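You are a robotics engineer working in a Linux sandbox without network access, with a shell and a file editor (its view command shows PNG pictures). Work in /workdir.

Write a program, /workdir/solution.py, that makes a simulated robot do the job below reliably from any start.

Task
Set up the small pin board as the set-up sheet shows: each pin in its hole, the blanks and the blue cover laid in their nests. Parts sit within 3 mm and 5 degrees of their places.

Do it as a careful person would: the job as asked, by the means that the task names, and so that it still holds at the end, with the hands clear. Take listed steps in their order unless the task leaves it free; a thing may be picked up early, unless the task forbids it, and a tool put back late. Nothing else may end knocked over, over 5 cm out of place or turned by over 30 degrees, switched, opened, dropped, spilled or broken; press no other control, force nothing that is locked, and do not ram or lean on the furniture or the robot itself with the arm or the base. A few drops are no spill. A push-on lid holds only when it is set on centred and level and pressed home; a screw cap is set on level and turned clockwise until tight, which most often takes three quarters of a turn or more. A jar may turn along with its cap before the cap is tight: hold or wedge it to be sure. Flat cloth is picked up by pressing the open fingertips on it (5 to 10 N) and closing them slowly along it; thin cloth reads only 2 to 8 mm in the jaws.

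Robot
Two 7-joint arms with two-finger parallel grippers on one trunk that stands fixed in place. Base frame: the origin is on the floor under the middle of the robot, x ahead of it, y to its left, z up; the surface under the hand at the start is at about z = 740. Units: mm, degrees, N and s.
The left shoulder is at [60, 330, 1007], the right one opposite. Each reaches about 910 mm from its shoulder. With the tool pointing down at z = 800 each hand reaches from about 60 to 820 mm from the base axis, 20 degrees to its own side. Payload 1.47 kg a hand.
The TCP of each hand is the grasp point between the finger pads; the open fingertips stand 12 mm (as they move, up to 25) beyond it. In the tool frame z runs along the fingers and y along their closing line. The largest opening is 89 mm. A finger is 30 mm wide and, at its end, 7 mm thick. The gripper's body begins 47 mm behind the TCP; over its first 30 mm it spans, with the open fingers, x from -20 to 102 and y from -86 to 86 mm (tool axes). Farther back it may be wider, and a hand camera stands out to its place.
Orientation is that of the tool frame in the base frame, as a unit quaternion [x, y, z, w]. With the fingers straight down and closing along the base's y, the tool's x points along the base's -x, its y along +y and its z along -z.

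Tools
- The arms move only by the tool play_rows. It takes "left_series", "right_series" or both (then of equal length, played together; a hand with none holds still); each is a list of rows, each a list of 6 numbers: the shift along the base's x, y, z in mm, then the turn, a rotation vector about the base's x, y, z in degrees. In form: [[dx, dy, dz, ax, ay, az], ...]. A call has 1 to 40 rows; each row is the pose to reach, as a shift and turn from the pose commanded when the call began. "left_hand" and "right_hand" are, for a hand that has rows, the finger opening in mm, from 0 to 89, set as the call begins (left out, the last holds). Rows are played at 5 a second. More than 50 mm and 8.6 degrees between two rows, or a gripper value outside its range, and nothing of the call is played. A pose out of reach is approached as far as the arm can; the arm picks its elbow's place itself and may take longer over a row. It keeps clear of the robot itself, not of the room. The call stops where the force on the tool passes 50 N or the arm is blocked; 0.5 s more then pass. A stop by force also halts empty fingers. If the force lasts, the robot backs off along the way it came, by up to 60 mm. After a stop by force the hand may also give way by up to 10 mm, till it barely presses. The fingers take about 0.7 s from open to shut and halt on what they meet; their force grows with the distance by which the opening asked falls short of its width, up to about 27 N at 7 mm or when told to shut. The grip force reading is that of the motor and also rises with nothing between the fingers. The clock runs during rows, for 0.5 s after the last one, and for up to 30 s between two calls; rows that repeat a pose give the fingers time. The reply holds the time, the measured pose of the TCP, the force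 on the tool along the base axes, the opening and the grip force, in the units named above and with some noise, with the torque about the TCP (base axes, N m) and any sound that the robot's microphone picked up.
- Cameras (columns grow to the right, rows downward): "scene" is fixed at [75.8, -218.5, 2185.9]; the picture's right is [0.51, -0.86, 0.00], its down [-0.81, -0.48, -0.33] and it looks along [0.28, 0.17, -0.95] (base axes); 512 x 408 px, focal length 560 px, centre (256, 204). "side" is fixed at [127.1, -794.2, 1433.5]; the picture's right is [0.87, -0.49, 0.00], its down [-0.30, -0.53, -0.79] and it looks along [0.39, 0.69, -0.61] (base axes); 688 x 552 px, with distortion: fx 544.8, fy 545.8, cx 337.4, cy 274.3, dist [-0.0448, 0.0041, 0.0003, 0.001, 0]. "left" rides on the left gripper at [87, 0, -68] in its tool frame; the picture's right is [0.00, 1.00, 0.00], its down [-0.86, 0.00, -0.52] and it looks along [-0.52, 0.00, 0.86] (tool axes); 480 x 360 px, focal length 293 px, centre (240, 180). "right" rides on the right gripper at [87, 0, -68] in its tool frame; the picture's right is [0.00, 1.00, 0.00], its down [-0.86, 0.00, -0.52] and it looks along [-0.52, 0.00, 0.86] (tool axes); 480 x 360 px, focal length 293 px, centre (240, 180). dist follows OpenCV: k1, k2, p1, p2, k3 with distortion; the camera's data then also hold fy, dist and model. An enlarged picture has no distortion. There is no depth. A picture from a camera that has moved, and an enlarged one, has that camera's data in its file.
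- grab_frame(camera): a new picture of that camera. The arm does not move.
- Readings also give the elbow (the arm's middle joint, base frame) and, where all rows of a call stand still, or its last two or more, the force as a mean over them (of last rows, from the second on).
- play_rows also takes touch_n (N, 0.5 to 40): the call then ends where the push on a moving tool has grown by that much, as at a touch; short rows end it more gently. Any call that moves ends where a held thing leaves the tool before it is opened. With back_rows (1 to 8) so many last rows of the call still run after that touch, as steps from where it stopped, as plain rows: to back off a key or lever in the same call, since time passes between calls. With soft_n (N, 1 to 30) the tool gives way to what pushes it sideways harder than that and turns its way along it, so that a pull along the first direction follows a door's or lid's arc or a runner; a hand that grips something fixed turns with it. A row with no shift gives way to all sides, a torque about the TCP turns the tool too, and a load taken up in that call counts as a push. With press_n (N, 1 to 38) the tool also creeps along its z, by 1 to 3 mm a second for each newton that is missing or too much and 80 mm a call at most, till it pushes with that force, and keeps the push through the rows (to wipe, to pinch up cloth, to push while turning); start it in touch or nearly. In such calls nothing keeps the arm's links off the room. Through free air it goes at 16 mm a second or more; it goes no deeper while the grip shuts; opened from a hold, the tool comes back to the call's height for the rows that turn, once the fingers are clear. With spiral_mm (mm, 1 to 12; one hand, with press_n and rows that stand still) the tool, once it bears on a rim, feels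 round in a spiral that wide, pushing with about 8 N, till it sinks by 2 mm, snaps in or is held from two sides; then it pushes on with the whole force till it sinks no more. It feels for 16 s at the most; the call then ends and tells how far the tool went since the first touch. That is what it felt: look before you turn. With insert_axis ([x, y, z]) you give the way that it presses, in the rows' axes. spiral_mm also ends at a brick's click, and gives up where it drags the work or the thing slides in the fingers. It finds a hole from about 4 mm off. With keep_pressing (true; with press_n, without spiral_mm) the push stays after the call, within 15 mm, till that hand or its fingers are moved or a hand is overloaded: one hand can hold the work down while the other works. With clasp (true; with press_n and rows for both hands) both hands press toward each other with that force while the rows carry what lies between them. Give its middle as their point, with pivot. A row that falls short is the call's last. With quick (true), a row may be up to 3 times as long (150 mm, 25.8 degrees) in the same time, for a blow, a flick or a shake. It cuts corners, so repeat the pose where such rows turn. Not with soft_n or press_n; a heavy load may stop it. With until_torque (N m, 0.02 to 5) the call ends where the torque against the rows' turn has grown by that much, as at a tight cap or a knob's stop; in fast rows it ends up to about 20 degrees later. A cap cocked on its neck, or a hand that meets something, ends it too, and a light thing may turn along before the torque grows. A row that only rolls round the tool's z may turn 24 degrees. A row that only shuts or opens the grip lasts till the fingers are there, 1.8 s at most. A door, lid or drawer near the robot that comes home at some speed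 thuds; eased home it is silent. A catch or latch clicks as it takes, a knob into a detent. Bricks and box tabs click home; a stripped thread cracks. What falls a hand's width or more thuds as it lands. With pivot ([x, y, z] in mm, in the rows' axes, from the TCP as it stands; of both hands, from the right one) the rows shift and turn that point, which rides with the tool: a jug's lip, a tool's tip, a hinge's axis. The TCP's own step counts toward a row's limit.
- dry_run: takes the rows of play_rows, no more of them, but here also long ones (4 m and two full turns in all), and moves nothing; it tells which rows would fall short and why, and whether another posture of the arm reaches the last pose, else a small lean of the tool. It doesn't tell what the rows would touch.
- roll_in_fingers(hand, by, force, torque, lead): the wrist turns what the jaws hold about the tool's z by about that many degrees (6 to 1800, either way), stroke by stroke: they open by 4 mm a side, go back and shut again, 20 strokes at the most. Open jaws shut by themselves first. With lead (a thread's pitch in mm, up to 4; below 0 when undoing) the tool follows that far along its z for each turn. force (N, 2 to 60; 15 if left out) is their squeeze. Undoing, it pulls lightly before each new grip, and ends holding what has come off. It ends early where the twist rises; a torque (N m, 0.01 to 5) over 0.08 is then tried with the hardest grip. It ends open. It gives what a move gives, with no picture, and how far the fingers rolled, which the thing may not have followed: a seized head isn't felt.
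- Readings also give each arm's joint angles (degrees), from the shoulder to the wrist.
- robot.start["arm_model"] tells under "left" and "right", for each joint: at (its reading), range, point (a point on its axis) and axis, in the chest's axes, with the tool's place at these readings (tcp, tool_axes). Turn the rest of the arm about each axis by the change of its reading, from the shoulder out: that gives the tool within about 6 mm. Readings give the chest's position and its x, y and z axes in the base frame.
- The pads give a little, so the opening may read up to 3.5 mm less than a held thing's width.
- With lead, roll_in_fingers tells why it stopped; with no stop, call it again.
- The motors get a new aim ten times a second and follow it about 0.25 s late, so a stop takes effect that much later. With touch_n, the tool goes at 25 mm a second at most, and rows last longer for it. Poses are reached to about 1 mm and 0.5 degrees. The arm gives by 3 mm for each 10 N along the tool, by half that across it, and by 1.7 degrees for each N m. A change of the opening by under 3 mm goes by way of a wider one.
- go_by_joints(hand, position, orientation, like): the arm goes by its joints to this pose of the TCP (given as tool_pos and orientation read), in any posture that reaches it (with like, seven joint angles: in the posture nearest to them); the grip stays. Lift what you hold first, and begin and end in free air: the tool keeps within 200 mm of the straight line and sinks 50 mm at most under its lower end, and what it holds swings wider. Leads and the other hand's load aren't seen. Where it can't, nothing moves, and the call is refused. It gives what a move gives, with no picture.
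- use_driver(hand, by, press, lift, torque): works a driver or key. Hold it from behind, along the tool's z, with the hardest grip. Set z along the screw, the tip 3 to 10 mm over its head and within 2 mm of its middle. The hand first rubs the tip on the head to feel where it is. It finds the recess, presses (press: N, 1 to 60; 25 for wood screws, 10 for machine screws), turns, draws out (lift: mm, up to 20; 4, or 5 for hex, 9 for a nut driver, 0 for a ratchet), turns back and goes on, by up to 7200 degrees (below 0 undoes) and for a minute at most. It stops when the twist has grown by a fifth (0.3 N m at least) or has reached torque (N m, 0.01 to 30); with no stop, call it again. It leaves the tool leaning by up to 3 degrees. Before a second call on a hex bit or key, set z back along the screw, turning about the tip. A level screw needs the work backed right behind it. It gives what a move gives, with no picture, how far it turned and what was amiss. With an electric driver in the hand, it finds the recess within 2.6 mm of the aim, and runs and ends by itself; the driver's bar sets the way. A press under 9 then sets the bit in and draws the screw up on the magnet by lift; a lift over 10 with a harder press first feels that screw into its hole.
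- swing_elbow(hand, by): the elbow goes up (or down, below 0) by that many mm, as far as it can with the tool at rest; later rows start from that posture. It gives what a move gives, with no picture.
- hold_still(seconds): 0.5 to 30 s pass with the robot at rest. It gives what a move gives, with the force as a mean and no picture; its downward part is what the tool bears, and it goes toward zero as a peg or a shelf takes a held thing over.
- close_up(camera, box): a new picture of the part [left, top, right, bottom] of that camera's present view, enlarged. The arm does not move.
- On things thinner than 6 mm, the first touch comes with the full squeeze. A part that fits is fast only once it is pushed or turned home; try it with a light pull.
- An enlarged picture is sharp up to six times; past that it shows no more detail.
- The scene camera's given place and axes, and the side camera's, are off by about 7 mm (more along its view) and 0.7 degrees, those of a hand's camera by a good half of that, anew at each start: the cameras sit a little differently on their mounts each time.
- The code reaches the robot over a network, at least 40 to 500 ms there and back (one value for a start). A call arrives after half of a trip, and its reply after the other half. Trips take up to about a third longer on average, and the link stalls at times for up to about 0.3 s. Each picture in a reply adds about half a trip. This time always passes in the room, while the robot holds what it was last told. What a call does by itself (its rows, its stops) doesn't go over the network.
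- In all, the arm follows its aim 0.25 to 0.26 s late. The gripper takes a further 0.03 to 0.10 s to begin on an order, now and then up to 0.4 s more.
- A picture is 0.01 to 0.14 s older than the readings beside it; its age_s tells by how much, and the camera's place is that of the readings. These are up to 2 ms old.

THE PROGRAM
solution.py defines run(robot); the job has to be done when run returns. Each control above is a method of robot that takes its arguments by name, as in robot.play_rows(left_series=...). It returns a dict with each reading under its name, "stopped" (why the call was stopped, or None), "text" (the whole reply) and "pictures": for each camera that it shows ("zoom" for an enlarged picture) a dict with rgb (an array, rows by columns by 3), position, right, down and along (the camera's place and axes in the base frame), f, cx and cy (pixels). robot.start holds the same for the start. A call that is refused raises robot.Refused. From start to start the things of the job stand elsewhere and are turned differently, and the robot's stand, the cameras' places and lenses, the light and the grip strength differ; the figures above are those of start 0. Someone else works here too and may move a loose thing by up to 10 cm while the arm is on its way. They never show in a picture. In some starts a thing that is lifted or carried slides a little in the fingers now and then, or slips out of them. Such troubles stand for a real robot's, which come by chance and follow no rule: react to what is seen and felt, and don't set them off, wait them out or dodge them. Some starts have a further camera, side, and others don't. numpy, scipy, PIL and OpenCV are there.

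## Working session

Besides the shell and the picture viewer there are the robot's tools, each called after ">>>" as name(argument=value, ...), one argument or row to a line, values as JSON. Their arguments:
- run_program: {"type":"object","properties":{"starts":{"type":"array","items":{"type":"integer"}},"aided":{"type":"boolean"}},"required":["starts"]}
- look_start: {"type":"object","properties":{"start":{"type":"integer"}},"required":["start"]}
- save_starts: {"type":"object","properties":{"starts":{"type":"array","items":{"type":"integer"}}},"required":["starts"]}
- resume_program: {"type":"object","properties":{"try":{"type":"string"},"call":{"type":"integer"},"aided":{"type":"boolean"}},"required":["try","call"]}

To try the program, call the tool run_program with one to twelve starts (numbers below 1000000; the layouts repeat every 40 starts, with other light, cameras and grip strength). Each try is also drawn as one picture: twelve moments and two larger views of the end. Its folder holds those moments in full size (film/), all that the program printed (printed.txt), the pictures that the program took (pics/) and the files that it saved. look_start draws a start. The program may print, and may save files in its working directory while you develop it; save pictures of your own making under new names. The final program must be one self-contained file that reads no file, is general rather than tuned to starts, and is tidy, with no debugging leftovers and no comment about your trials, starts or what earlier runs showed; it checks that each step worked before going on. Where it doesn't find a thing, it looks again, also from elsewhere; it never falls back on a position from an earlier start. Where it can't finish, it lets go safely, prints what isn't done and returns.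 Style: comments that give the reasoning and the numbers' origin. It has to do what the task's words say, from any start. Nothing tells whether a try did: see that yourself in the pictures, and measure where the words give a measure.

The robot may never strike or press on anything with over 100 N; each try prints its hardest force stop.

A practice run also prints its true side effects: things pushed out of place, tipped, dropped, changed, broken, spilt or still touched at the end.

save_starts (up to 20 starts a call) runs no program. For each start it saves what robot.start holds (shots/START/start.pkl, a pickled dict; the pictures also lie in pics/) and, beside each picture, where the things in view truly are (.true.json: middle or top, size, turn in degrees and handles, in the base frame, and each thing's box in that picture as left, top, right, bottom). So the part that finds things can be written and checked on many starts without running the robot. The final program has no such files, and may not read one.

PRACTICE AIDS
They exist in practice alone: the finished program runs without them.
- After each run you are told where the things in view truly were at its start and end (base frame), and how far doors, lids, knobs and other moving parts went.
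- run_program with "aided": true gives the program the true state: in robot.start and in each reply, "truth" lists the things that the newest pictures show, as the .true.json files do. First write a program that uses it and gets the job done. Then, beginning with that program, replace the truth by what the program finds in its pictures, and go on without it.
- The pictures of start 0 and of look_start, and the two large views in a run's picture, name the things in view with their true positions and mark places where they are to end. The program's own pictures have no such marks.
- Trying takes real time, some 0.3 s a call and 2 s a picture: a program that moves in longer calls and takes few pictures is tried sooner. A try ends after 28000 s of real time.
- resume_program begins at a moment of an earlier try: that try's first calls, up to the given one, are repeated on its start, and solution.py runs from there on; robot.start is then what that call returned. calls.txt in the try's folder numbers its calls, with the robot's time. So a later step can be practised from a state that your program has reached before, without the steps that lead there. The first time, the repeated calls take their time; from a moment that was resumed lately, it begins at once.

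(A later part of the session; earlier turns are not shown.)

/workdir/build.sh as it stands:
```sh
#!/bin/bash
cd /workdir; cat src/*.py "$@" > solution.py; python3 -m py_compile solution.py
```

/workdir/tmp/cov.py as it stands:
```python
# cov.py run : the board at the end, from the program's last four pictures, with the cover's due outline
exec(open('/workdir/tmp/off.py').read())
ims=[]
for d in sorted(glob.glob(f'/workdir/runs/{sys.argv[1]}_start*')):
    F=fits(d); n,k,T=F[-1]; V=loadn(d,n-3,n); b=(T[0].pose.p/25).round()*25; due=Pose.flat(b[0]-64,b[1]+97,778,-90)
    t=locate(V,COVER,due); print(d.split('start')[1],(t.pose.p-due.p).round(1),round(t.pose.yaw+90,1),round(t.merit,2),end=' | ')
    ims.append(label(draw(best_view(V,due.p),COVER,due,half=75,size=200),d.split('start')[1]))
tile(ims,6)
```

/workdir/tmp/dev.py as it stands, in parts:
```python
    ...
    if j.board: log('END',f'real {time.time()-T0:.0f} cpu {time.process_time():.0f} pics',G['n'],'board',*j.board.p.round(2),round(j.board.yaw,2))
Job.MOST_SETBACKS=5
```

```bash
cd /workdir && sed -i 's/Job.MOST_SETBACKS=5/Job.MOST_SETBACKS=10/' tmp/dev.py && ./build.sh tmp/dev.py && grep -n "\.opening" solution.py | grep -v "self.opening\|arm.opening\|way.opening"; python3 -m pyflakes solution.py 2>&1 | head
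```

```text
1772:_wrap(Job,'transfer',pre=lambda s,t,w:log('MOVE',_t(t),'->',w.place.name,w.arm.name,f'cost {w.cost:.1f} op {w.opening} tilts {180-w.pick.tilt:.0f} {180-w.put.tilt:.0f} camz {w.pick.R[2,0]:.1f}'))
python3.13: No module named pyflakes
```

>>> run_program(
  starts=[139,140,151,153,157,158,159,160,163,165,167,169],
  aided=true,
)

```text
start 139: the program ran to its end; ended at 940 s after 495 calls; force stops 0; side effects: none; picture: runs/031_start139/film.png
truly, at the start (base frame, mm): nest pin middle [370.0, 124.0, 771.0], turned 46.0 degrees; nest pin middle [689.0, 268.0, 771.0], turned 108.0 degrees; nest pin middle [528.0, 353.0, 771.0], turned 177.0 degrees; nest pin middle [704.0, 169.0, 771.0], turned -124.0 degrees; nest pin middle [337.0, 84.0, 771.0], turned -157.0 degrees; nest pin middle [479.0, 140.0, 768.0], turned 1.0 degrees; nest pin middle [572.0, 335.0, 771.0], turned -18.0 degrees; nest pin middle [337.0, -84.0, 771.0], turned -178.0 degrees; nest pin middle [344.0, 427.0, 771.0], turned 164.0 degrees; nest pin middle [626.0, 443.0, 771.0], turned 52.0 degrees; nest pin middle [450.0, 403.0, 771.0], turned 123.0 degrees; strip blank middle [382.0, -406.0, 761.0], turned -75.0 degrees; strip blank middle [537.0, -365.0, 761.0], turned -75.0 degrees; notched blank middle [459.0, -386.0, 761.0], turned -75.0 degrees; notched blank middle [614.0, -345.0, 761.0], turned -75.0 degrees; pierced blank middle [627.0, 283.0, 761.0], turned -92.0 degrees
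truly, at the end (base frame, mm): nest pin middle [621.0, -178.0, 778.0], turned 40.0 degrees; nest pin middle [621.0, 14.0, 778.0], turned 115.0 degrees; nest pin middle [493.0, 14.0, 778.0], turned 177.0 degrees; nest pin middle [461.0, -178.0, 778.0], turned -154.0 degrees; nest pin middle [621.0, -114.0, 778.0], turned -150.0 degrees; nest pin middle [589.0, 110.0, 778.0], turned 95.0 degrees; nest pin middle [461.0, 111.0, 778.0], turned -12.0 degrees; nest pin middle [589.0, -82.0, 778.0], turned -178.0 degrees; nest pin middle [461.0, -82.0, 778.0], turned 171.0 degrees; nest pin middle [621.0, 78.0, 778.0], turned 58.0 degrees; nest pin middle [493.0, 78.0, 778.0], turned 108.0 degrees; strip blank middle [588.0, 41.0, 763.0], turned 91.0 degrees; strip blank middle [589.0, 41.0, 761.0], turned 90.0 degrees; notched blank middle [588.0, -143.0, 763.0], turned -89.0 degrees; notched blank middle [589.0, -143.0, 761.0], turned -90.0 degrees; pierced blank middle [460.0, -131.0, 761.0], turned -90.0 degrees
The board is set up.

start 140: the program ran to its end; ended at 973 s after 598 calls; force stops 0; side effects: none; picture: runs/031_start140/film.png
truly, at the start (base frame, mm): nest pin middle [586.0, 284.0, 771.0], turned -158.0 degrees; nest pin middle [380.0, 282.0, 748.0], turned -8.0 degrees; nest pin middle [311.0, -271.0, 771.0], turned -106.0 degrees; nest pin middle [652.0, -13.0, 771.0], turned 14.0 degrees; nest pin middle [494.0, 76.0, 771.0], turned 117.0 degrees; nest pin middle [363.0, 321.0, 771.0], turned -48.0 degrees; nest pin middle [404.0, 322.0, 771.0], turned -101.0 degrees; nest pin middle [278.0, -206.0, 771.0], turned -123.0 degrees; nest pin middle [288.0, -106.0, 771.0], turned 68.0 degrees; nest pin middle [653.0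, 177.0, 771.0], turned 56.0 degrees; nest pin middle [289.0, -49.0, 771.0], turned 177.0 degrees; strip blank middle [358.0, -470.0, 761.0], turned -113.0 degrees; strip blank middle [506.0, -532.0, 761.0], turned -113.0 degrees; notched blank middle [432.0, -501.0, 761.0], turned -113.0 degrees; notched blank middle [580.0, -562.0, 761.0], turned -113.0 degrees; pierced blank middle [580.0, 170.0, 761.0], turned -90.0 degrees
truly, at the end (base frame, mm): nest pin middle [571.0, -22.0, 778.0], turned -152.0 degrees; nest pin middle [539.0, 10.0, 778.0], turned -92.0 degrees; nest pin middle [571.0, -214.0, 778.0], turned -112.0 degrees; nest pin middle [443.0, -86.0, 778.0], turned 8.0 degrees; nest pin middle [411.0, -278.0, 778.0], turned 111.0 degrees; nest pin middle [443.0, -22.0, 778.0], turned -47.0 degrees; nest pin middle [411.0, 11.0, 778.0], turned 146.0 degrees; nest pin middle [539.0, -182.0, 778.0], turned -117.0 degrees; nest pin middle [571.0, -278.0, 778.0], turned 61.0 degrees; nest pin middle [571.0, -86.0, 778.0], turned 61.0 degrees; nest pin middle [411.0, -182.0, 778.0], turned 177.0 degrees; strip blank middle [539.0, -59.0, 761.0], turned -90.0 degrees; strip blank middle [539.0, -59.0, 763.0], turned -90.0 degrees; notched blank middle [539.0, -243.0, 761.0], turned -89.0 degrees; notched blank middle [539.0, -244.0, 763.0], turned -90.0 degrees; pierced blank middle [411.0, -229.0, 761.0], turned -89.0 degrees
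pin slipped out of fingers
pin is not where it was
The board is set up.

start 151: the program ran to its end; ended at 1080 s after 560 calls; force stops 0; side effects: none; picture: runs/031_start151/film.png
truly, at the start (base frame, mm): nest pin middle [551.0, 458.0, 771.0], turned 1.0 degrees; nest pin middle [517.0, 152.0, 771.0], turned 48.0 degrees; nest pin middle [588.0, 441.0, 771.0], turned -151.0 degrees; nest pin middle [322.0, 410.0, 771.0], turned 31.0 degrees; nest pin middle [566.0, 221.0, 771.0], turned -70.0 degrees; nest pin middle [493.0, 439.0, 771.0], turned 130.0 degrees; nest pin middle [385.0, 80.0, 771.0], turned -147.0 degrees; nest pin middle [315.0, -150.0, 771.0], turned -1.0 degrees; nest pin middle [532.0, 318.0, 771.0], turned -36.0 degrees; nest pin middle [337.0, 90.0, 771.0], turned 106.0 degrees; nest pin middle [398.0, 463.0, 771.0], turned 109.0 degrees; strip blank middle [389.0, -383.0, 761.0], turned -85.0 degrees; strip blank middle [548.0, -368.0, 761.0], turned -85.0 degrees; notched blank middle [468.0, -375.0, 761.0], turned -85.0 degrees; notched blank middle [628.0, -361.0, 761.0], turned -85.0 degrees; pierced blank middle [675.0, 289.0, 761.0], turned -75.0 degrees
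truly, at the end (base frame, mm): nest pin middle [493.0, 14.0, 778.0], turned -13.0 degrees; nest pin middle [461.0, -82.0, 778.0], turned 48.0 degrees; nest pin middle [589.0, 110.0, 778.0], turned -150.0 degrees; nest pin middle [493.0, 78.0, 778.0], turned -5.0 degrees; nest pin middle [461.0, -178.0, 778.0], turned -70.0 degrees; nest pin middle [621.0, 78.0, 778.0], turned 146.0 degrees; nest pin middle [621.0, -178.0, 778.0], turned -153.0 degrees; nest pin middle [589.0, -82.0, 778.0], turned 11.0 degrees; nest pin middle [461.0, 111.0, 778.0], turned -55.0 degrees; nest pin middle [621.0, -114.0, 778.0], turned 112.0 degrees; nest pin middle [621.0, 14.0, 778.0], turned 116.0 degrees; strip blank middle [589.0, 42.0, 763.0], turned -90.0 degrees; strip blank middle [589.0, 42.0, 761.0], turned 90.0 degrees; notched blank middle [589.0, -143.0, 763.0], turned -90.0 degrees; notched blank middle [589.0, -143.0, 761.0], turned -90.0 degrees; pierced blank middle [462.0, -129.0, 761.0], turned -90.0 degrees
pin is not where it was
The board is set up.

start 153: the program ran to its end; ended at 836 s after 478 calls; force stops 0; side effects: none; picture: runs/031_start153/film.png
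truly, at the start (base frame, mm): nest pin middle [470.0, 282.0, 771.0], turned -88.0 degrees; nest pin middle [369.0, -124.0, 771.0], turned -180.0 degrees; nest pin middle [362.0, -205.0, 771.0], turned 170.0 degrees; nest pin middle [694.0, 146.0, 771.0], turned 80.0 degrees; nest pin middle [679.0, -7.0, 771.0], turned 163.0 degrees; nest pin middle [535.0, 207.0, 771.0], turned 118.0 degrees; nest pin middle [328.0, 149.0, 771.0], turned -73.0 degrees; nest pin middle [676.0, -148.0, 771.0], turned -68.0 degrees; nest pin middle [581.0, 262.0, 771.0], turned 43.0 degrees; nest pin middle [329.0, -68.0, 771.0], turned -32.0 degrees; nest pin middle [355.0, -6.0, 771.0], turned 99.0 degrees; strip blank middle [345.0, -485.0, 761.0], turned -92.0 degrees; strip blank middle [505.0, -490.0, 761.0], turned -92.0 degrees; notched blank middle [425.0, -488.0, 761.0], turned -92.0 degrees; notched blank middle [585.0, -493.0, 761.0], turned -92.0 degrees; pierced blank middle [630.0, 120.0, 761.0], turned -90.0 degrees
truly, at the end (base frame, mm): nest pin middle [621.0, -136.0, 778.0], turned -73.0 degrees; nest pin middle [621.0, -264.0, 778.0], turned -174.0 degrees; nest pin middle [589.0, -232.0, 778.0], turned 175.0 degrees; nest pin middle [589.0, -40.0, 778.0], turned 86.0 degrees; nest pin middle [493.0, -72.0, 778.0], turned 156.0 degrees; nest pin middle [461.0, -39.0, 778.0], turned 93.0 degrees; nest pin middle [461.0, -328.0, 778.0], turned -73.0 degrees; nest pin middle [493.0, -136.0, 778.0], turned -74.0 degrees; nest pin middle [621.0, -72.0, 778.0], turned 57.0 degrees; nest pin middle [621.0, -328.0, 778.0], turned -26.0 degrees; nest pin middle [461.0, -232.0, 778.0], turned 93.0 degrees; strip blank middle [589.0, -108.0, 763.0], turned -91.0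 degrees; strip blank middle [589.0, -108.0, 761.0], turned 90.0 degrees; notched blank middle [588.0, -292.0, 763.0], turned -90.0 degrees; notched blank middle [589.0, -292.0, 761.0], turned -90.0 degrees; pierced blank middle [461.0, -279.0, 761.0], turned -90.0 degrees
The board is set up.

start 157: the program ran to its end; ended at 907 s after 521 calls; force stops 0; side effects: none; picture: runs/031_start157/film.png
truly, at the start (base frame, mm): nest pin middle [350.0, 354.0, 771.0], turned 67.0 degrees; nest pin middle [246.0, -30.0, 771.0], turned 114.0 degrees; nest pin middle [304.0, 327.0, 771.0], turned -174.0 degrees; nest pin middle [265.0, -84.0, 771.0], turned -159.0 degrees; nest pin middle [509.0, 334.0, 771.0], turned 53.0 degrees; nest pin middle [272.0, 37.0, 771.0], turned -15.0 degrees; nest pin middle [428.0, 185.0, 766.0], turned -87.0 degrees; nest pin middle [217.0, 54.0, 771.0], turned -68.0 degrees; nest pin middle [438.0, 71.0, 771.0], turned 174.0 degrees; nest pin middle [425.0, 338.0, 771.0], turned -158.0 degrees; nest pin middle [451.0, 232.0, 771.0], turned 6.0 degrees; strip blank middle [291.0, -472.0, 761.0], turned -104.0 degrees; strip blank middle [447.0, -510.0, 761.0], turned -104.0 degrees; notched blank middle [369.0, -491.0, 761.0], turned -104.0 degrees; notched blank middle [524.0, -529.0, 761.0], turned -104.0 degrees; pierced blank middle [532.0, 220.0, 761.0], turned -84.0 degrees
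truly, at the end (base frame, mm): nest pin middle [361.0, 10.0, 778.0], turned 40.0 degrees; nest pin middle [521.0, -214.0, 778.0], turned 107.0 degrees; nest pin middle [393.0, -22.0, 778.0], turned 149.0 degrees; nest pin middle [489.0, -182.0, 778.0], turned -166.0 degrees; nest pin middle [521.0, -22.0, 778.0], turned 34.0 degrees; nest pin middle [361.0, -182.0, 778.0], turned -9.0 degrees; nest pin middle [489.0, 10.0, 778.0], turned 4.0 degrees; nest pin middle [521.0, -278.0, 778.0], turned -76.0 degrees; nest pin middle [361.0, -278.0, 778.0], turned 173.0 degrees; nest pin middle [521.0, -86.0, 778.0], turned -168.0 degrees; nest pin middle [393.0, -86.0, 778.0], turned 11.0 degrees; strip blank middle [489.0, -59.0, 763.0], turned -90.0 degrees; strip blank middle [489.0, -60.0, 761.0], turned -90.0 degrees; notched blank middle [489.0, -242.0, 761.0], turned -90.0 degrees; notched blank middle [489.0, -243.0, 763.0], turned -90.0 degrees; pierced blank middle [361.0, -230.0, 761.0], turned -90.0 degrees
The board is set up.

start 158: the program ran to its end; ended at 896 s after 495 calls; force stops 0; side effects: none; picture: runs/031_start158/film.png
truly, at the start (base frame, mm): nest pin middle [568.0, 252.0, 771.0], turned 153.0 degrees; nest pin middle [642.0, 222.0, 771.0], turned -139.0 degrees; nest pin middle [298.0, -69.0, 771.0], turned -162.0 degrees; nest pin middle [513.0, 59.0, 771.0], turned 43.0 degrees; nest pin middle [497.0, 297.0, 771.0], turned -169.0 degrees; nest pin middle [302.0, -173.0, 771.0], turned -122.0 degrees; nest pin middle [277.0, 120.0, 771.0], turned 167.0 degrees; nest pin middle [339.0, -2.0, 771.0], turned 145.0 degrees; nest pin middle [424.0, 351.0, 771.0], turned 30.0 degrees; nest pin middle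 [333.0, 326.0, 771.0], turned 83.0 degrees; nest pin middle [614.0, 28.0, 771.0], turned 135.0 degrees; strip blank middle [338.0, -420.0, 761.0], turned -102.0 degrees; strip blank middle [494.0, -454.0, 761.0], turned -102.0 degrees; notched blank middle [416.0, -437.0, 761.0], turned -102.0 degrees; notched blank middle [572.0, -472.0, 761.0], turned -102.0 degrees; pierced blank middle [585.0, 131.0, 761.0], turned -87.0 degrees
truly, at the end (base frame, mm): nest pin middle [571.0, -22.0, 778.0], turned 160.0 degrees; nest pin middle [539.0, 10.0, 778.0], turned -132.0 degrees; nest pin middle [571.0, -214.0, 778.0], turned -168.0 degrees; nest pin middle [411.0, -278.0, 778.0], turned 36.0 degrees; nest pin middle [411.0, 11.0, 778.0], turned 165.0 degrees; nest pin middle [539.0, -182.0, 778.0], turned -131.0 degrees; nest pin middle [411.0, -182.0, 778.0], turned 173.0 degrees; nest pin middle [571.0, -278.0, 778.0], turned 151.0 degrees; nest pin middle [571.0, -86.0, 778.0], turned 24.0 degrees; nest pin middle [443.0, -22.0, 778.0], turned 61.0 degrees; nest pin middle [443.0, -86.0, 778.0], turned 136.0 degrees; strip blank middle [539.0, -59.0, 763.0], turned -90.0 degrees; strip blank middle [539.0, -58.0, 761.0], turned -91.0 degrees; notched blank middle [538.0, -242.0, 761.0], turned -89.0 degrees; notched blank middle [538.0, -242.0, 763.0], turned -89.0 degrees; pierced blank middle [411.0, -231.0, 761.0], turned -90.0 degrees
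The board is set up.

start 159: the program ran to its end; ended at 1111 s after 541 calls; force stops 0; side effects: none; picture: runs/031_start159/film.png
truly, at the start (base frame, mm): nest pin middle [420.0, 40.0, 771.0], turned -134.0 degrees; nest pin middle [377.0, 194.0, 771.0], turned -5.0 degrees; nest pin middle [577.0, 104.0, 771.0], turned -152.0 degrees; nest pin middle [370.0, -184.0, 771.0], turned -111.0 degrees; nest pin middle [626.0, 231.0, 771.0], turned -133.0 degrees; nest pin middle [411.0, -143.0, 771.0], turned -9.0 degrees; nest pin middle [631.0, 192.0, 771.0], turned -36.0 degrees; nest pin middle [418.0, -67.0, 771.0], turned -148.0 degrees; nest pin middle [627.0, 143.0, 771.0], turned 136.0 degrees; nest pin middle [580.0, 216.0, 771.0], turned 154.0 degrees; nest pin middle [712.0, 26.0, 771.0], turned 26.0 degrees; strip blank middle [478.0, -460.0, 761.0], turned -98.0 degrees; strip blank middle [636.0, -481.0, 761.0], turned -98.0 degrees; notched blank middle [557.0, -470.0, 761.0], turned -98.0 degrees; notched blank middle [715.0, -492.0, 761.0], turned -98.0 degrees; pierced blank middle [690.0, 137.0, 761.0], turned -95.0 degrees
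truly, at the end (base frame, mm): nest pin middle [511.0, -182.0, 778.0], turned -134.0 degrees; nest pin middle [511.0, -278.0, 778.0], turned 2.0 degrees; nest pin middle [543.0, -86.0, 778.0], turned -152.0 degrees; nest pin middle [639.0, -182.0, 778.0], turned -117.0 degrees; nest pin middle [639.0, 10.0, 778.0], turned -139.0 degrees; nest pin middle [671.0, -214.0, 778.0], turned -14.0 degrees; nest pin middle [671.0, -22.0, 778.0], turned -14.0 degrees; nest pin middle [671.0, -278.0, 778.0], turned -146.0 degrees; nest pin middle [543.0, -22.0, 778.0], turned 147.0 degrees; nest pin middle [671.0, -86.0, 778.0], turned 169.0 degrees; nest pin middle [511.0, 11.0, 778.0], turned 33.0 degrees; strip blank middle [639.0, -59.0, 763.0], turned -90.0 degrees; strip blank middle [639.0, -58.0, 761.0], turned -90.0 degrees; notched blank middle [639.0, -242.0, 761.0], turned -90.0 degrees; notched blank middle [639.0, -243.0, 763.0], turned -90.0 degrees; pierced blank middle [510.0, -230.0, 761.0], turned -90.0 degrees
on way down, stopped in row 3 (left hand): force o
The board is set up.

start 160: the program ran to its end; ended at 999 s after 581 calls; force stops 0; side effects: none; picture: runs/031_start160/film.png
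truly, at the start (base frame, mm): nest pin middle [271.0, 190.0, 771.0], turned -67.0 degrees; nest pin middle [335.0, 78.0, 771.0], turned 125.0 degrees; nest pin middle [509.0, 329.0, 771.0], turned -116.0 degrees; nest pin middle [478.0, 410.0, 771.0], turned -98.0 degrees; nest pin middle [394.0, 146.0, 767.0], turned 12.0 degrees; nest pin middle [295.0, 70.0, 771.0], turned 46.0 degrees; nest pin middle [317.0, 397.0, 748.0], turned 0.0 degrees; nest pin middle [601.0, 394.0, 771.0], turned 75.0 degrees; nest pin middle [606.0, 200.0, 771.0], turned -119.0 degrees; nest pin middle [268.0, 242.0, 771.0], turned -102.0 degrees; nest pin middle [634.0, -6.0, 771.0], turned -42.0 degrees; strip blank middle [389.0, -435.0, 761.0], turned -72.0 degrees; strip blank middle [542.0, -386.0, 761.0], turned -72.0 degrees; notched blank middle [466.0, -411.0, 761.0], turned -72.0 degrees; notched blank middle [618.0, -362.0, 761.0], turned -72.0 degrees; pierced blank middle [572.0, 291.0, 761.0], turned -89.0 degrees
truly, at the end (base frame, mm): nest pin middle [571.0, -178.0, 778.0], turned -75.0 degrees; nest pin middle [571.0, -114.0, 778.0], turned 119.0 degrees; nest pin middle [443.0, 78.0, 778.0], turned -151.0 degrees; nest pin middle [411.0, 111.0, 778.0], turned -114.0 degrees; nest pin middle [571.0, 78.0, 778.0], turned 168.0 degrees; nest pin middle [539.0, -82.0, 778.0], turned 53.0 degrees; nest pin middle [539.0, 110.0, 778.0], turned -11.0 degrees; nest pin middle [571.0, 14.0, 778.0], turned 81.0 degrees; nest pin middle [443.0, 14.0, 778.0], turned -119.0 degrees; nest pin middle [411.0, -82.0, 778.0], turned -96.0 degrees; nest pin middle [411.0, -178.0, 778.0], turned -42.0 degrees; strip blank middle [539.0, 42.0, 763.0], turned 90.0 degrees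; strip blank middle [539.0, 41.0, 761.0], turned 89.0 degrees; notched blank middle [539.0, -142.0, 763.0], turned -90.0 degrees; notched blank middle [539.0, -142.0, 761.0], turned -90.0 degrees; pierced blank middle [411.0, -130.0, 761.0], turned -90.0 degrees
strip blank is not where it was
The board is set up.

start 163: the program ran to its end; ended at 926 s after 497 calls; force stops 0; side effects: none; picture: runs/031_start163/film.png
truly, at the start (base frame, mm): nest pin middle [235.0, 87.0, 771.0], turned 101.0 degrees; nest pin middle [213.0, 38.0, 771.0], turned 2.0 degrees; nest pin middle [224.0, 189.0, 771.0], turned 134.0 degrees; nest pin middle [282.0, 456.0, 771.0], turned -117.0 degrees; nest pin middle [220.0, 305.0, 771.0], turned -54.0 degrees; nest pin middle [514.0, 231.0, 771.0], turned -48.0 degrees; nest pin middle [337.0, 494.0, 771.0], turned 14.0 degrees; nest pin middle [584.0, 110.0, 771.0], turned 155.0 degrees; nest pin middle [222.0, 448.0, 771.0], turned 97.0 degrees; nest pin middle [447.0, 219.0, 771.0], turned -111.0 degrees; nest pin middle [423.0, 265.0, 771.0], turned 12.0 degrees; strip blank middle [282.0, -348.0, 761.0], turned -84.0 degrees; strip blank middle [441.0, -331.0, 761.0], turned -84.0 degrees; notched blank middle [362.0, -339.0, 761.0], turned -84.0 degrees; notched blank middle [521.0, -322.0, 761.0], turned -84.0 degrees; pierced blank middle [564.0, 357.0, 761.0], turned -94.0 degrees
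truly, at the end (base frame, mm): nest pin middle [521.0, -64.0, 778.0], turned 101.0 degrees; nest pin middle [489.0, -32.0, 778.0], turned 7.0 degrees; nest pin middle [521.0, -128.0, 778.0], turned 139.0 degrees; nest pin middle [521.0, 128.0, 778.0], turned -124.0 degrees; nest pin middle [361.0, -32.0, 778.0], turned -60.0 degrees; nest pin middle [361.0, 161.0, 778.0], turned -57.0 degrees; nest pin middle [489.0, 160.0, 778.0], turned 8.0 degrees; nest pin middle [393.0, 64.0, 778.0], turned 140.0 degrees; nest pin middle [521.0, 64.0, 778.0], turned 92.0 degrees; nest pin middle [361.0, -128.0, 778.0], turned -140.0 degrees; nest pin middle [393.0, 128.0, 778.0], turned -12.0 degrees; strip blank middle [489.0, 92.0, 763.0], turned -91.0 degrees; strip blank middle [489.0, 92.0, 761.0], turned 90.0 degrees; notched blank middle [489.0, -92.0, 763.0], turned -90.0 degrees; notched blank middle [489.0, -92.0, 761.0], turned -91.0 degrees; pierced blank middle [361.0, -80.0, 761.0], turned 90.0 degrees
The board is set up.

start 165: the program ran to its end; ended at 785 s after 486 calls; force stops 0; side effects: none; picture: runs/031_start165/film.png
truly, at the start (base frame, mm): nest pin middle [283.0, 415.0, 771.0], turned -167.0 degrees; nest pin middle [475.0, 179.0, 771.0], turned -26.0 degrees; nest pin middle [292.0, -43.0, 771.0], turned -21.0 degrees; nest pin middle [280.0, 136.0, 771.0], turned 18.0 degrees; nest pin middle [447.0, 409.0, 771.0], turned 169.0 degrees; nest pin middle [639.0, 119.0, 771.0], turned -123.0 degrees; nest pin middle [324.0, 142.0, 771.0], turned -93.0 degrees; nest pin middle [338.0, -14.0, 771.0], turned -48.0 degrees; nest pin middle [636.0, 160.0, 771.0], turned 4.0 degrees; nest pin middle [549.0, 156.0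, 771.0], turned -41.0 degrees; nest pin middle [651.0, 287.0, 771.0], turned -7.0 degrees; strip blank middle [338.0, -401.0, 761.0], turned -98.0 degrees; strip blank middle [496.0, -424.0, 761.0], turned -98.0 degrees; notched blank middle [417.0, -413.0, 761.0], turned -98.0 degrees; notched blank middle [575.0, -436.0, 761.0], turned -98.0 degrees; pierced blank middle [566.0, 251.0, 761.0], turned -89.0 degrees
truly, at the end (base frame, mm): nest pin middle [571.0, 14.0, 778.0], turned -143.0 degrees; nest pin middle [411.0, -178.0, 778.0], turned -20.0 degrees; nest pin middle [539.0, -82.0, 778.0], turned -15.0 degrees; nest pin middle [571.0, -178.0, 778.0], turned 23.0 degrees; nest pin middle [571.0, 78.0, 778.0], turned 175.0 degrees; nest pin middle [443.0, 78.0, 778.0], turned -152.0 degrees; nest pin middle [411.0, -82.0, 778.0], turned -102.0 degrees; nest pin middle [571.0, -114.0, 778.0], turned -47.0 degrees; nest pin middle [411.0, 110.0, 778.0], turned -19.0 degrees; nest pin middle [443.0, 14.0, 778.0], turned -36.0 degrees; nest pin middle [539.0, 110.0, 778.0], turned -2.0 degrees; strip blank middle [539.0, 42.0, 763.0], turned -90.0 degrees; strip blank middle [539.0, 41.0, 761.0], turned -91.0 degrees; notched blank middle [539.0, -142.0, 763.0], turned -90.0 degrees; notched blank middle [539.0, -143.0, 761.0], turned -90.0 degrees; pierced blank middle [411.0, -131.0, 761.0], turned -90.0 degrees
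The board is set up.

start 167: the program ran to its end; ended at 958 s after 513 calls; force stops 0; side effects: none; picture: runs/031_start167/film.png
truly, at the start (base frame, mm): nest pin middle [610.0, 393.0, 771.0], turned -106.0 degrees; nest pin middle [337.0, 465.0, 771.0], turned 30.0 degrees; nest pin middle [214.0, 19.0, 771.0], turned 41.0 degrees; nest pin middle [616.0, 249.0, 771.0], turned 168.0 degrees; nest pin middle [424.0, 190.0, 771.0], turned -133.0 degrees; nest pin middle [229.0, 253.0, 771.0], turned -31.0 degrees; nest pin middle [599.0, 206.0, 771.0], turned 85.0 degrees; nest pin middle [244.0, 151.0, 771.0], turned 17.0 degrees; nest pin middle [359.0, 145.0, 767.0], turned 37.0 degrees; nest pin middle [460.0, 191.0, 771.0], turned 16.0 degrees; nest pin middle [261.0, 70.0, 771.0], turned -35.0 degrees; strip blank middle [311.0, -414.0, 761.0], turned -83.0 degrees; strip blank middle [470.0, -393.0, 761.0], turned -83.0 degrees; notched blank middle [390.0, -403.0, 761.0], turned -83.0 degrees; notched blank middle [549.0, -382.0, 761.0], turned -83.0 degrees; pierced blank middle [530.0, 270.0, 761.0], turned -90.0 degrees
truly, at the end (base frame, mm): nest pin middle [521.0, 78.0, 778.0], turned -145.0 degrees; nest pin middle [521.0, 14.0, 778.0], turned 36.0 degrees; nest pin middle [489.0, -82.0, 778.0], turned 34.0 degrees; nest pin middle [361.0, 110.0, 778.0], turned 126.0 degrees; nest pin middle [361.0, -178.0, 778.0], turned -134.0 degrees; nest pin middle [361.0, -82.0, 778.0], turned -30.0 degrees; nest pin middle [393.0, 78.0, 778.0], turned 39.0 degrees; nest pin middle [521.0, -178.0, 778.0], turned 11.0 degrees; nest pin middle [489.0, 110.0, 778.0], turned 108.0 degrees; nest pin middle [393.0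, 14.0, 778.0], turned 15.0 degrees; nest pin middle [521.0, -114.0, 778.0], turned -35.0 degrees; strip blank middle [488.0, 42.0, 763.0], turned 90.0 degrees; strip blank middle [489.0, 42.0, 761.0], turned 90.0 degrees; notched blank middle [489.0, -143.0, 763.0], turned -90.0 degrees; notched blank middle [488.0, -142.0, 761.0], turned -90.0 degrees; pierced blank middle [361.0, -130.0, 761.0], turned -90.0 degrees
The board is set up.

start 169: the program ran to its end; ended at 1007 s after 535 calls; force stops 0; side effects: none; picture: runs/031_start169/film.png
truly, at the start (base frame, mm): nest pin middle [220.0, -89.0, 771.0], turned -38.0 degrees; nest pin middle [268.0, 132.0, 771.0], turned 38.0 degrees; nest pin middle [583.0, 192.0, 771.0], turned 170.0 degrees; nest pin middle [224.0, 264.0, 748.0], turned -99.0 degrees; nest pin middle [225.0, 327.0, 771.0], turned -146.0 degrees; nest pin middle [361.0, 46.0, 778.0], turned 24.0 degrees; nest pin middle [543.0, 361.0, 771.0], turned -41.0 degrees; nest pin middle [259.0, -222.0, 771.0], turned 139.0 degrees; nest pin middle [402.0, 431.0, 771.0], turned 176.0 degrees; nest pin middle [486.0, 375.0, 771.0], turned 109.0 degrees; nest pin middle [433.0, 182.0, 748.0], turned 88.0 degrees; strip blank middle [247.0, -340.0, 761.0], turned -98.0 degrees; strip blank middle [405.0, -362.0, 761.0], turned -98.0 degrees; notched blank middle [326.0, -351.0, 761.0], turned -98.0 degrees; notched blank middle [485.0, -373.0, 761.0], turned -98.0 degrees; pierced blank middle [514.0, 258.0, 761.0], turned -87.0 degrees
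truly, at the end (base frame, mm): nest pin middle [521.0, -114.0, 778.0], turned -38.0 degrees; nest pin middle [361.0, -82.0, 778.0], turned 33.0 degrees; nest pin middle [393.0, 14.0, 778.0], turned 169.0 degrees; nest pin middle [489.0, 110.0, 778.0], turned 100.0 degrees; nest pin middle [361.0, -178.0, 778.0], turned -147.0 degrees; nest pin middle [521.0, -178.0, 778.0], turned 18.0 degrees; nest pin middle [521.0, 14.0, 778.0], turned -44.0 degrees; nest pin middle [489.0, -82.0, 778.0], turned 133.0 degrees; nest pin middle [361.0, 110.0, 778.0], turned 166.0 degrees; nest pin middle [393.0, 78.0, 778.0], turned 84.0 degrees; nest pin middle [521.0, 78.0, 778.0], turned 125.0 degrees; strip blank middle [489.0, 41.0, 763.0], turned -91.0 degrees; strip blank middle [489.0, 42.0, 761.0], turned -90.0 degrees; notched blank middle [489.0, -142.0, 763.0], turned -91.0 degrees; notched blank middle [489.0, -142.0, 761.0], turned -91.0 degrees; pierced blank middle [360.0, -130.0, 761.0], turned -90.0 degrees
The board is set up.
```

```bash
cd /workdir && ls && ls src && wc -l src/*.py && cat build.sh && python3 tmp/cov.py 031
```

```text
__pycache__
build.sh
pics
runs
shots
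solution.py
src
start0
tmp
10_base.py
20_view.py
30_board.py
40_shapes.py
50_find.py
60_arm.py
70_plan.py
80_job.py
  152 src/10_base.py
   88 src/20_view.py
   93 src/30_board.py
  146 src/40_shapes.py
  348 src/50_find.py
  203 src/60_arm.py
  277 src/70_plan.py
  407 src/80_job.py
 1714 total
#!/bin/bash
cd /workdir; cat src/*.py "$@" > solution.py; python3 -m py_compile solution.py
139 [-0.7  1.   0. ] -0.0 0.74 | 140 [-0.4  0.6  0. ] -0.1 0.75 | 151 [0.  0.4 0. ] -0.1 0.73 | 153 [0.2 0.1 0. ] -0.0 0.75 | 157 [-0.1  0.6  0. ] 0.4 0.75 | 158 [0.3 0.8 0. ] 0.3 0.74 | 159 [-1.1  0.4  0. ] 0.3 0.74 | 160 [-0.1  0.3  0. ] -0.2 0.72 | 163 [0.1 0.6 0. ] 0.0 0.71 | 165 [-0.8  0.1  0. ] 0.1 0.72 | 167 [-1.1  0.6  0. ] 0.5 0.74 | 169 [-0.3  0.1  0. ] 0.1 0.74 | 
```

```bash
cd /workdir && cat tmp/Y.sh tmp/cov.py tmp/fin.py tmp/V.py tmp/ed.py; awk 'length>120{print FILENAME": "FNR": "length}' src/*.py
```

```text
#!/bin/bash
# Y.sh run start : each setback with the last calls before it
awk '{h[NR]=$0} /MOVE|SHOVE/{m=$0} /FAIL in/&&!f{f=1; print m; for(i=NR-'${3:-4}';i<=NR;i++) print substr(h[i],1,100)} /STOCK/{f=0;n++} n>1&&/  [+-] /{print}' /workdir/runs/$1_start$2/log.txt | cut -c1-150
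# cov.py run : the board at the end, from the program's last four pictures, with the cover's due outline
exec(open('/workdir/tmp/off.py').read())
ims=[]
for d in sorted(glob.glob(f'/workdir/runs/{sys.argv[1]}_start*')):
    F=fits(d); n,k,T=F[-1]; V=loadn(d,n-3,n); b=(T[0].pose.p/25).round()*25; due=Pose.flat(b[0]-64,b[1]+97,778,-90)
    t=locate(V,COVER,due); print(d.split('start')[1],(t.pose.p-due.p).round(1),round(t.pose.yaw+90,1),round(t.merit,2),end=' | ')
    ims.append(label(draw(best_view(V,due.p),COVER,due,half=75,size=200),d.split('start')[1]))
tile(ims,6)
# fin.py run : true offsets of the blanks in the last pictures of aided dev runs
import glob,pickle,sys,numpy as np
np.set_printoptions(suppress=True,precision=1,linewidth=250,floatmode='fixed',sign=' ')
for d in sorted(glob.glob(f'/workdir/runs/{sys.argv[1]}_start*')):
    w=open(d+'/log.txt').read().split('board')[-1].split(); b=(np.array(w[:2],float)/25).round()*25
    T={}
    for f in sorted(glob.glob(d+'/v*.pkl'))[-4:]:
        for t in pickle.load(open(f,'rb'))['truth'] or []: T[t['name']+str(np.round(t['centre']))]=t
    due={'strip':(64,92),'notched':(64,-92),'pierced':(-64,-80)}
    o=[]
    for k,v in due.items():
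        for t in sorted((t for t in T.values() if k in t['name']),key=lambda t:t['centre'][2]): o.append(str(np.array(t['centre'][:2])-b-v))
    print(d.split('start')[1],*o)
# V.py run start size cols n... : pictures with the fits made in them
exec(open('/workdir/tmp/off.py').read())
run,s,size,cols=sys.argv[1:5]; d=f'/workdir/runs/{run}_start{s}'; F=fits(d); ims=[]
for n in map(int,sys.argv[5:]):
    v=load(d,f'v{n:03d}')[f'v{n:03d}']; im=v.rgb.copy(); k=int(size)/480; im=cv2.resize(im,None,fx=k,fy=k,interpolation=cv2.INTER_CUBIC if k>1 else cv2.INTER_AREA)
    for m,kind,ts in F:
        if m==n and kind in('held','inspect'):
            for p in v.project(seen_edges(v,ts[0].shape,ts[0].pose)[0]):
                q=((p+.5)*k-.5).round().astype(int)
                if 0<=q[0]<im.shape[1] and 0<=q[1]<im.shape[0]: im[q[1],q[0]]=(255,0,0)
    ims.append(label(im,n))
tile(ims,int(cols))
def sub(f,a,b):
    p='/workdir/src/'+[x for x in __import__('os').listdir('/workdir/src') if x.startswith(f)][0]; s=open(p).read()
    assert s.count(a)==1,(f,s.count(a),a); open(p,'w').write(s.replace(a,b))
src/50_find.py: 74: 121
src/50_find.py: 344: 123
src/80_job.py: 65: 123
src/80_job.py: 181: 122
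src/80_job.py: 365: 122
```

```bash
cd /workdir && for s in 140 151 159 160; do echo == $s; tmp/Y.sh 031 $s; done
```

```text
== 140
96 MOVE pin [379.6 281.9 748. ] tilt 90 yaw 82 m 0.69 -> pin laid on the board left cost 4.8 op 34.0 tilts 0 0 camz 0.0
136    . l 3 {'touch_n': 6} [379.5 274.8 766.6] op 33.5 F [-0.2  0.9  0.3] J [-86.  51.  88. 152. -7
138    . l 3 {'left_hand': 0.0} [379.5 274.7 766.6] op 15.7 F [-1.3 -0.2 -0.6] J [-86.  51.  88. 152
140    . l 7 {} [380.  274.3 855.5] op 15.7 F [ 0.3  0.3 -0.7] J [-96.  54. 109. 150. -56.  68. -45.
144    . l 21 {} [388.   64.8 854.5] op 0.4 F [-0.6 -0.5 -0.4] J [-47.  36.  90. 133. -46.  57. -20.
144 FAIL in transfer the pin slipped out of the fingers
193   + pin [386.7 100.2 768. ] tilt 90 yaw 85 m 0.65 err [0.7 0.2 0. ] tilt 90/90
426 MOVE pin [404.5 321.8 771.5] tilt 0 yaw -0 m 0.63 -> pin in A2 left cost 0.1 op 34.0 tilts 0 0 camz 0.0
444    . l 3 {'touch_n': 6} [411.4   9.4 846.8] op 0.0 F [-0.6  0.2  0.3] J [ -3.  16.  46. 124. -16
446    . l 3 {'left_hand': 26.0} [411.3   9.3 845.7] op 26.2 F [-0.6 -0.7  0.2] J [ -3.  16.  46. 12
447    . l 3 {} [411.2   8.7 905.3] op 26.2 F [-0.3 -0.1  0.2] J [ -5.   8.  49. 121.  -8.  54.  63.
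449    . l 3 {'left_hand': 80.0} [411.2   8.7 905.2] op 79.5 F [ 0.3 -0.1  0.1] J [ -5.   8.  49. 12
449 FAIL in inspect the pin is not where it was
494   + pin [391.8  23.4 768. ] tilt 90 yaw 30 m 0.63 err [-0.2  0.4  0. ] tilt 90/90
946   + pin [410.9  11.9 777.5] tilt 0 yaw -0 m 0.58 err [-0.1  0.9 -0.5] tilt 0/2
946   - pin [411.    9.3 777.5] tilt 0 yaw -6 m 0.50
== 151
180 MOVE pin [550.8 457.9 771.5] tilt 0 yaw 0 m 0.70 -> pin in B7 left cost 0.0 op 34.0 tilts 0 0 camz 0.0
203    . l 4 {'touch_n': 6} [621.7  78.6 866.6] op 0.0 F [-0.5  0.1 -0.7] J [-12.  45.  50.  86. -36
204    . l 3 {'left_hand': 26.0} [621.5  78.2 867.3] op 25.9 F [ 0.6 -0.3 -0.3] J [-12.  45.  50.  8
206    . l 3 {} [620.8  78.4 926.6] op 25.9 F [-0.1 -0.2  0.4] J [-13.  42.  54.  81. -34.  74.  -2.
208    . l 3 {'left_hand': 80.0} [620.9  78.4 926.4] op 80.0 F [ 0.5 -0.8 -0.2] J [-13.  42.  54.  8
208 FAIL in inspect the pin is not where it was
266   + pin [609.4  78.1 768. ] tilt 90 yaw -171 m 0.59 err [ 0.4 -0.9  0. ] tilt 90/90
== 159
929 MOVE blue cover [441.3 353.9 758. ] tilt 0 yaw 30 m 0.86 -> blue cover left cost 1.2 op 66 tilts 0 0 camz 0.0
942    . l 2 {'touch_n': 6} [440.8 355.2 831.3] op 65.9 F [-0.5 -1.  -1. ] J [  0.  -3.  -4. 146.  -
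944    . l 3 {'touch_n': 6} [440.8 353.5 809.5] op 65.9 F [-0.7 -0.3  0. ] J [  0.   0.  -4. 147.  -
946    . l 3 {'touch_n': 6} [441.  353.5 786.1] op 65.9 F [-0.1  0.1  0. ] J [  0.   4.  -4. 147.   
948    . l 3 {'touch_n': 6} [441.1 353.  777.1] op 65.9 F [-0.3 -1.6  1.8] J [  0.   6.  -4. 147.   
948 FAIL in transfer on the way down, stopped in row 3 (left hand): the force on the tool changed by
1014   + blue cover [427.9 418.3 758. ] tilt 0 yaw 34 m 0.85 
1014   - blue cover [441.  354.4 758. ] tilt 0 yaw 30 m 0.00
== 160
580 MOVE strip blank [ 541.8 -386.3  762. ] tilt 0 yaw 108 m 0.96 -> strip blank right cost 2.5 op 66 tilts 0 0 camz 0.0
622    . r 3 {'right_hand': 58.0} [535.2  39.3 832.3] op 58.1 F [0.1 0.3 0. ] J [ -6.  53.  61.  90.
623    . r 2 {} [534.5  38.3 845.9] op 58.1 F [ 0.6 -0.1  0.1] J [ -6.  52.  62.  89. -48.  69. -25.
624    . r 3 {} [535.7  40.4 891.6] op 58.1 F [0.7 0.3 0.4] J [ -6.  48.  64.  86. -44.  74. -27.] e
626    . r 3 {'right_hand': 80.0} [535.6  40.4 891.4] op 79.7 F [ 0.1 -0.8 -0.5] J [ -6.  49.  64.  
626 FAIL in inspect the strip blank is not where it was
682   + strip blank [519.5  23.2 762. ] tilt 0 yaw 89 m 0.92 err [0.5 0.2 1. ] tilt 0/0
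973   + pin [411.5 111.7 777.5] tilt 0 yaw -0 m 0.60 err [ 0.5  0.7 -0.5] tilt 0/2
973   - pin [411.  109.8 777.5] tilt 0 yaw 0 m 0.50
```

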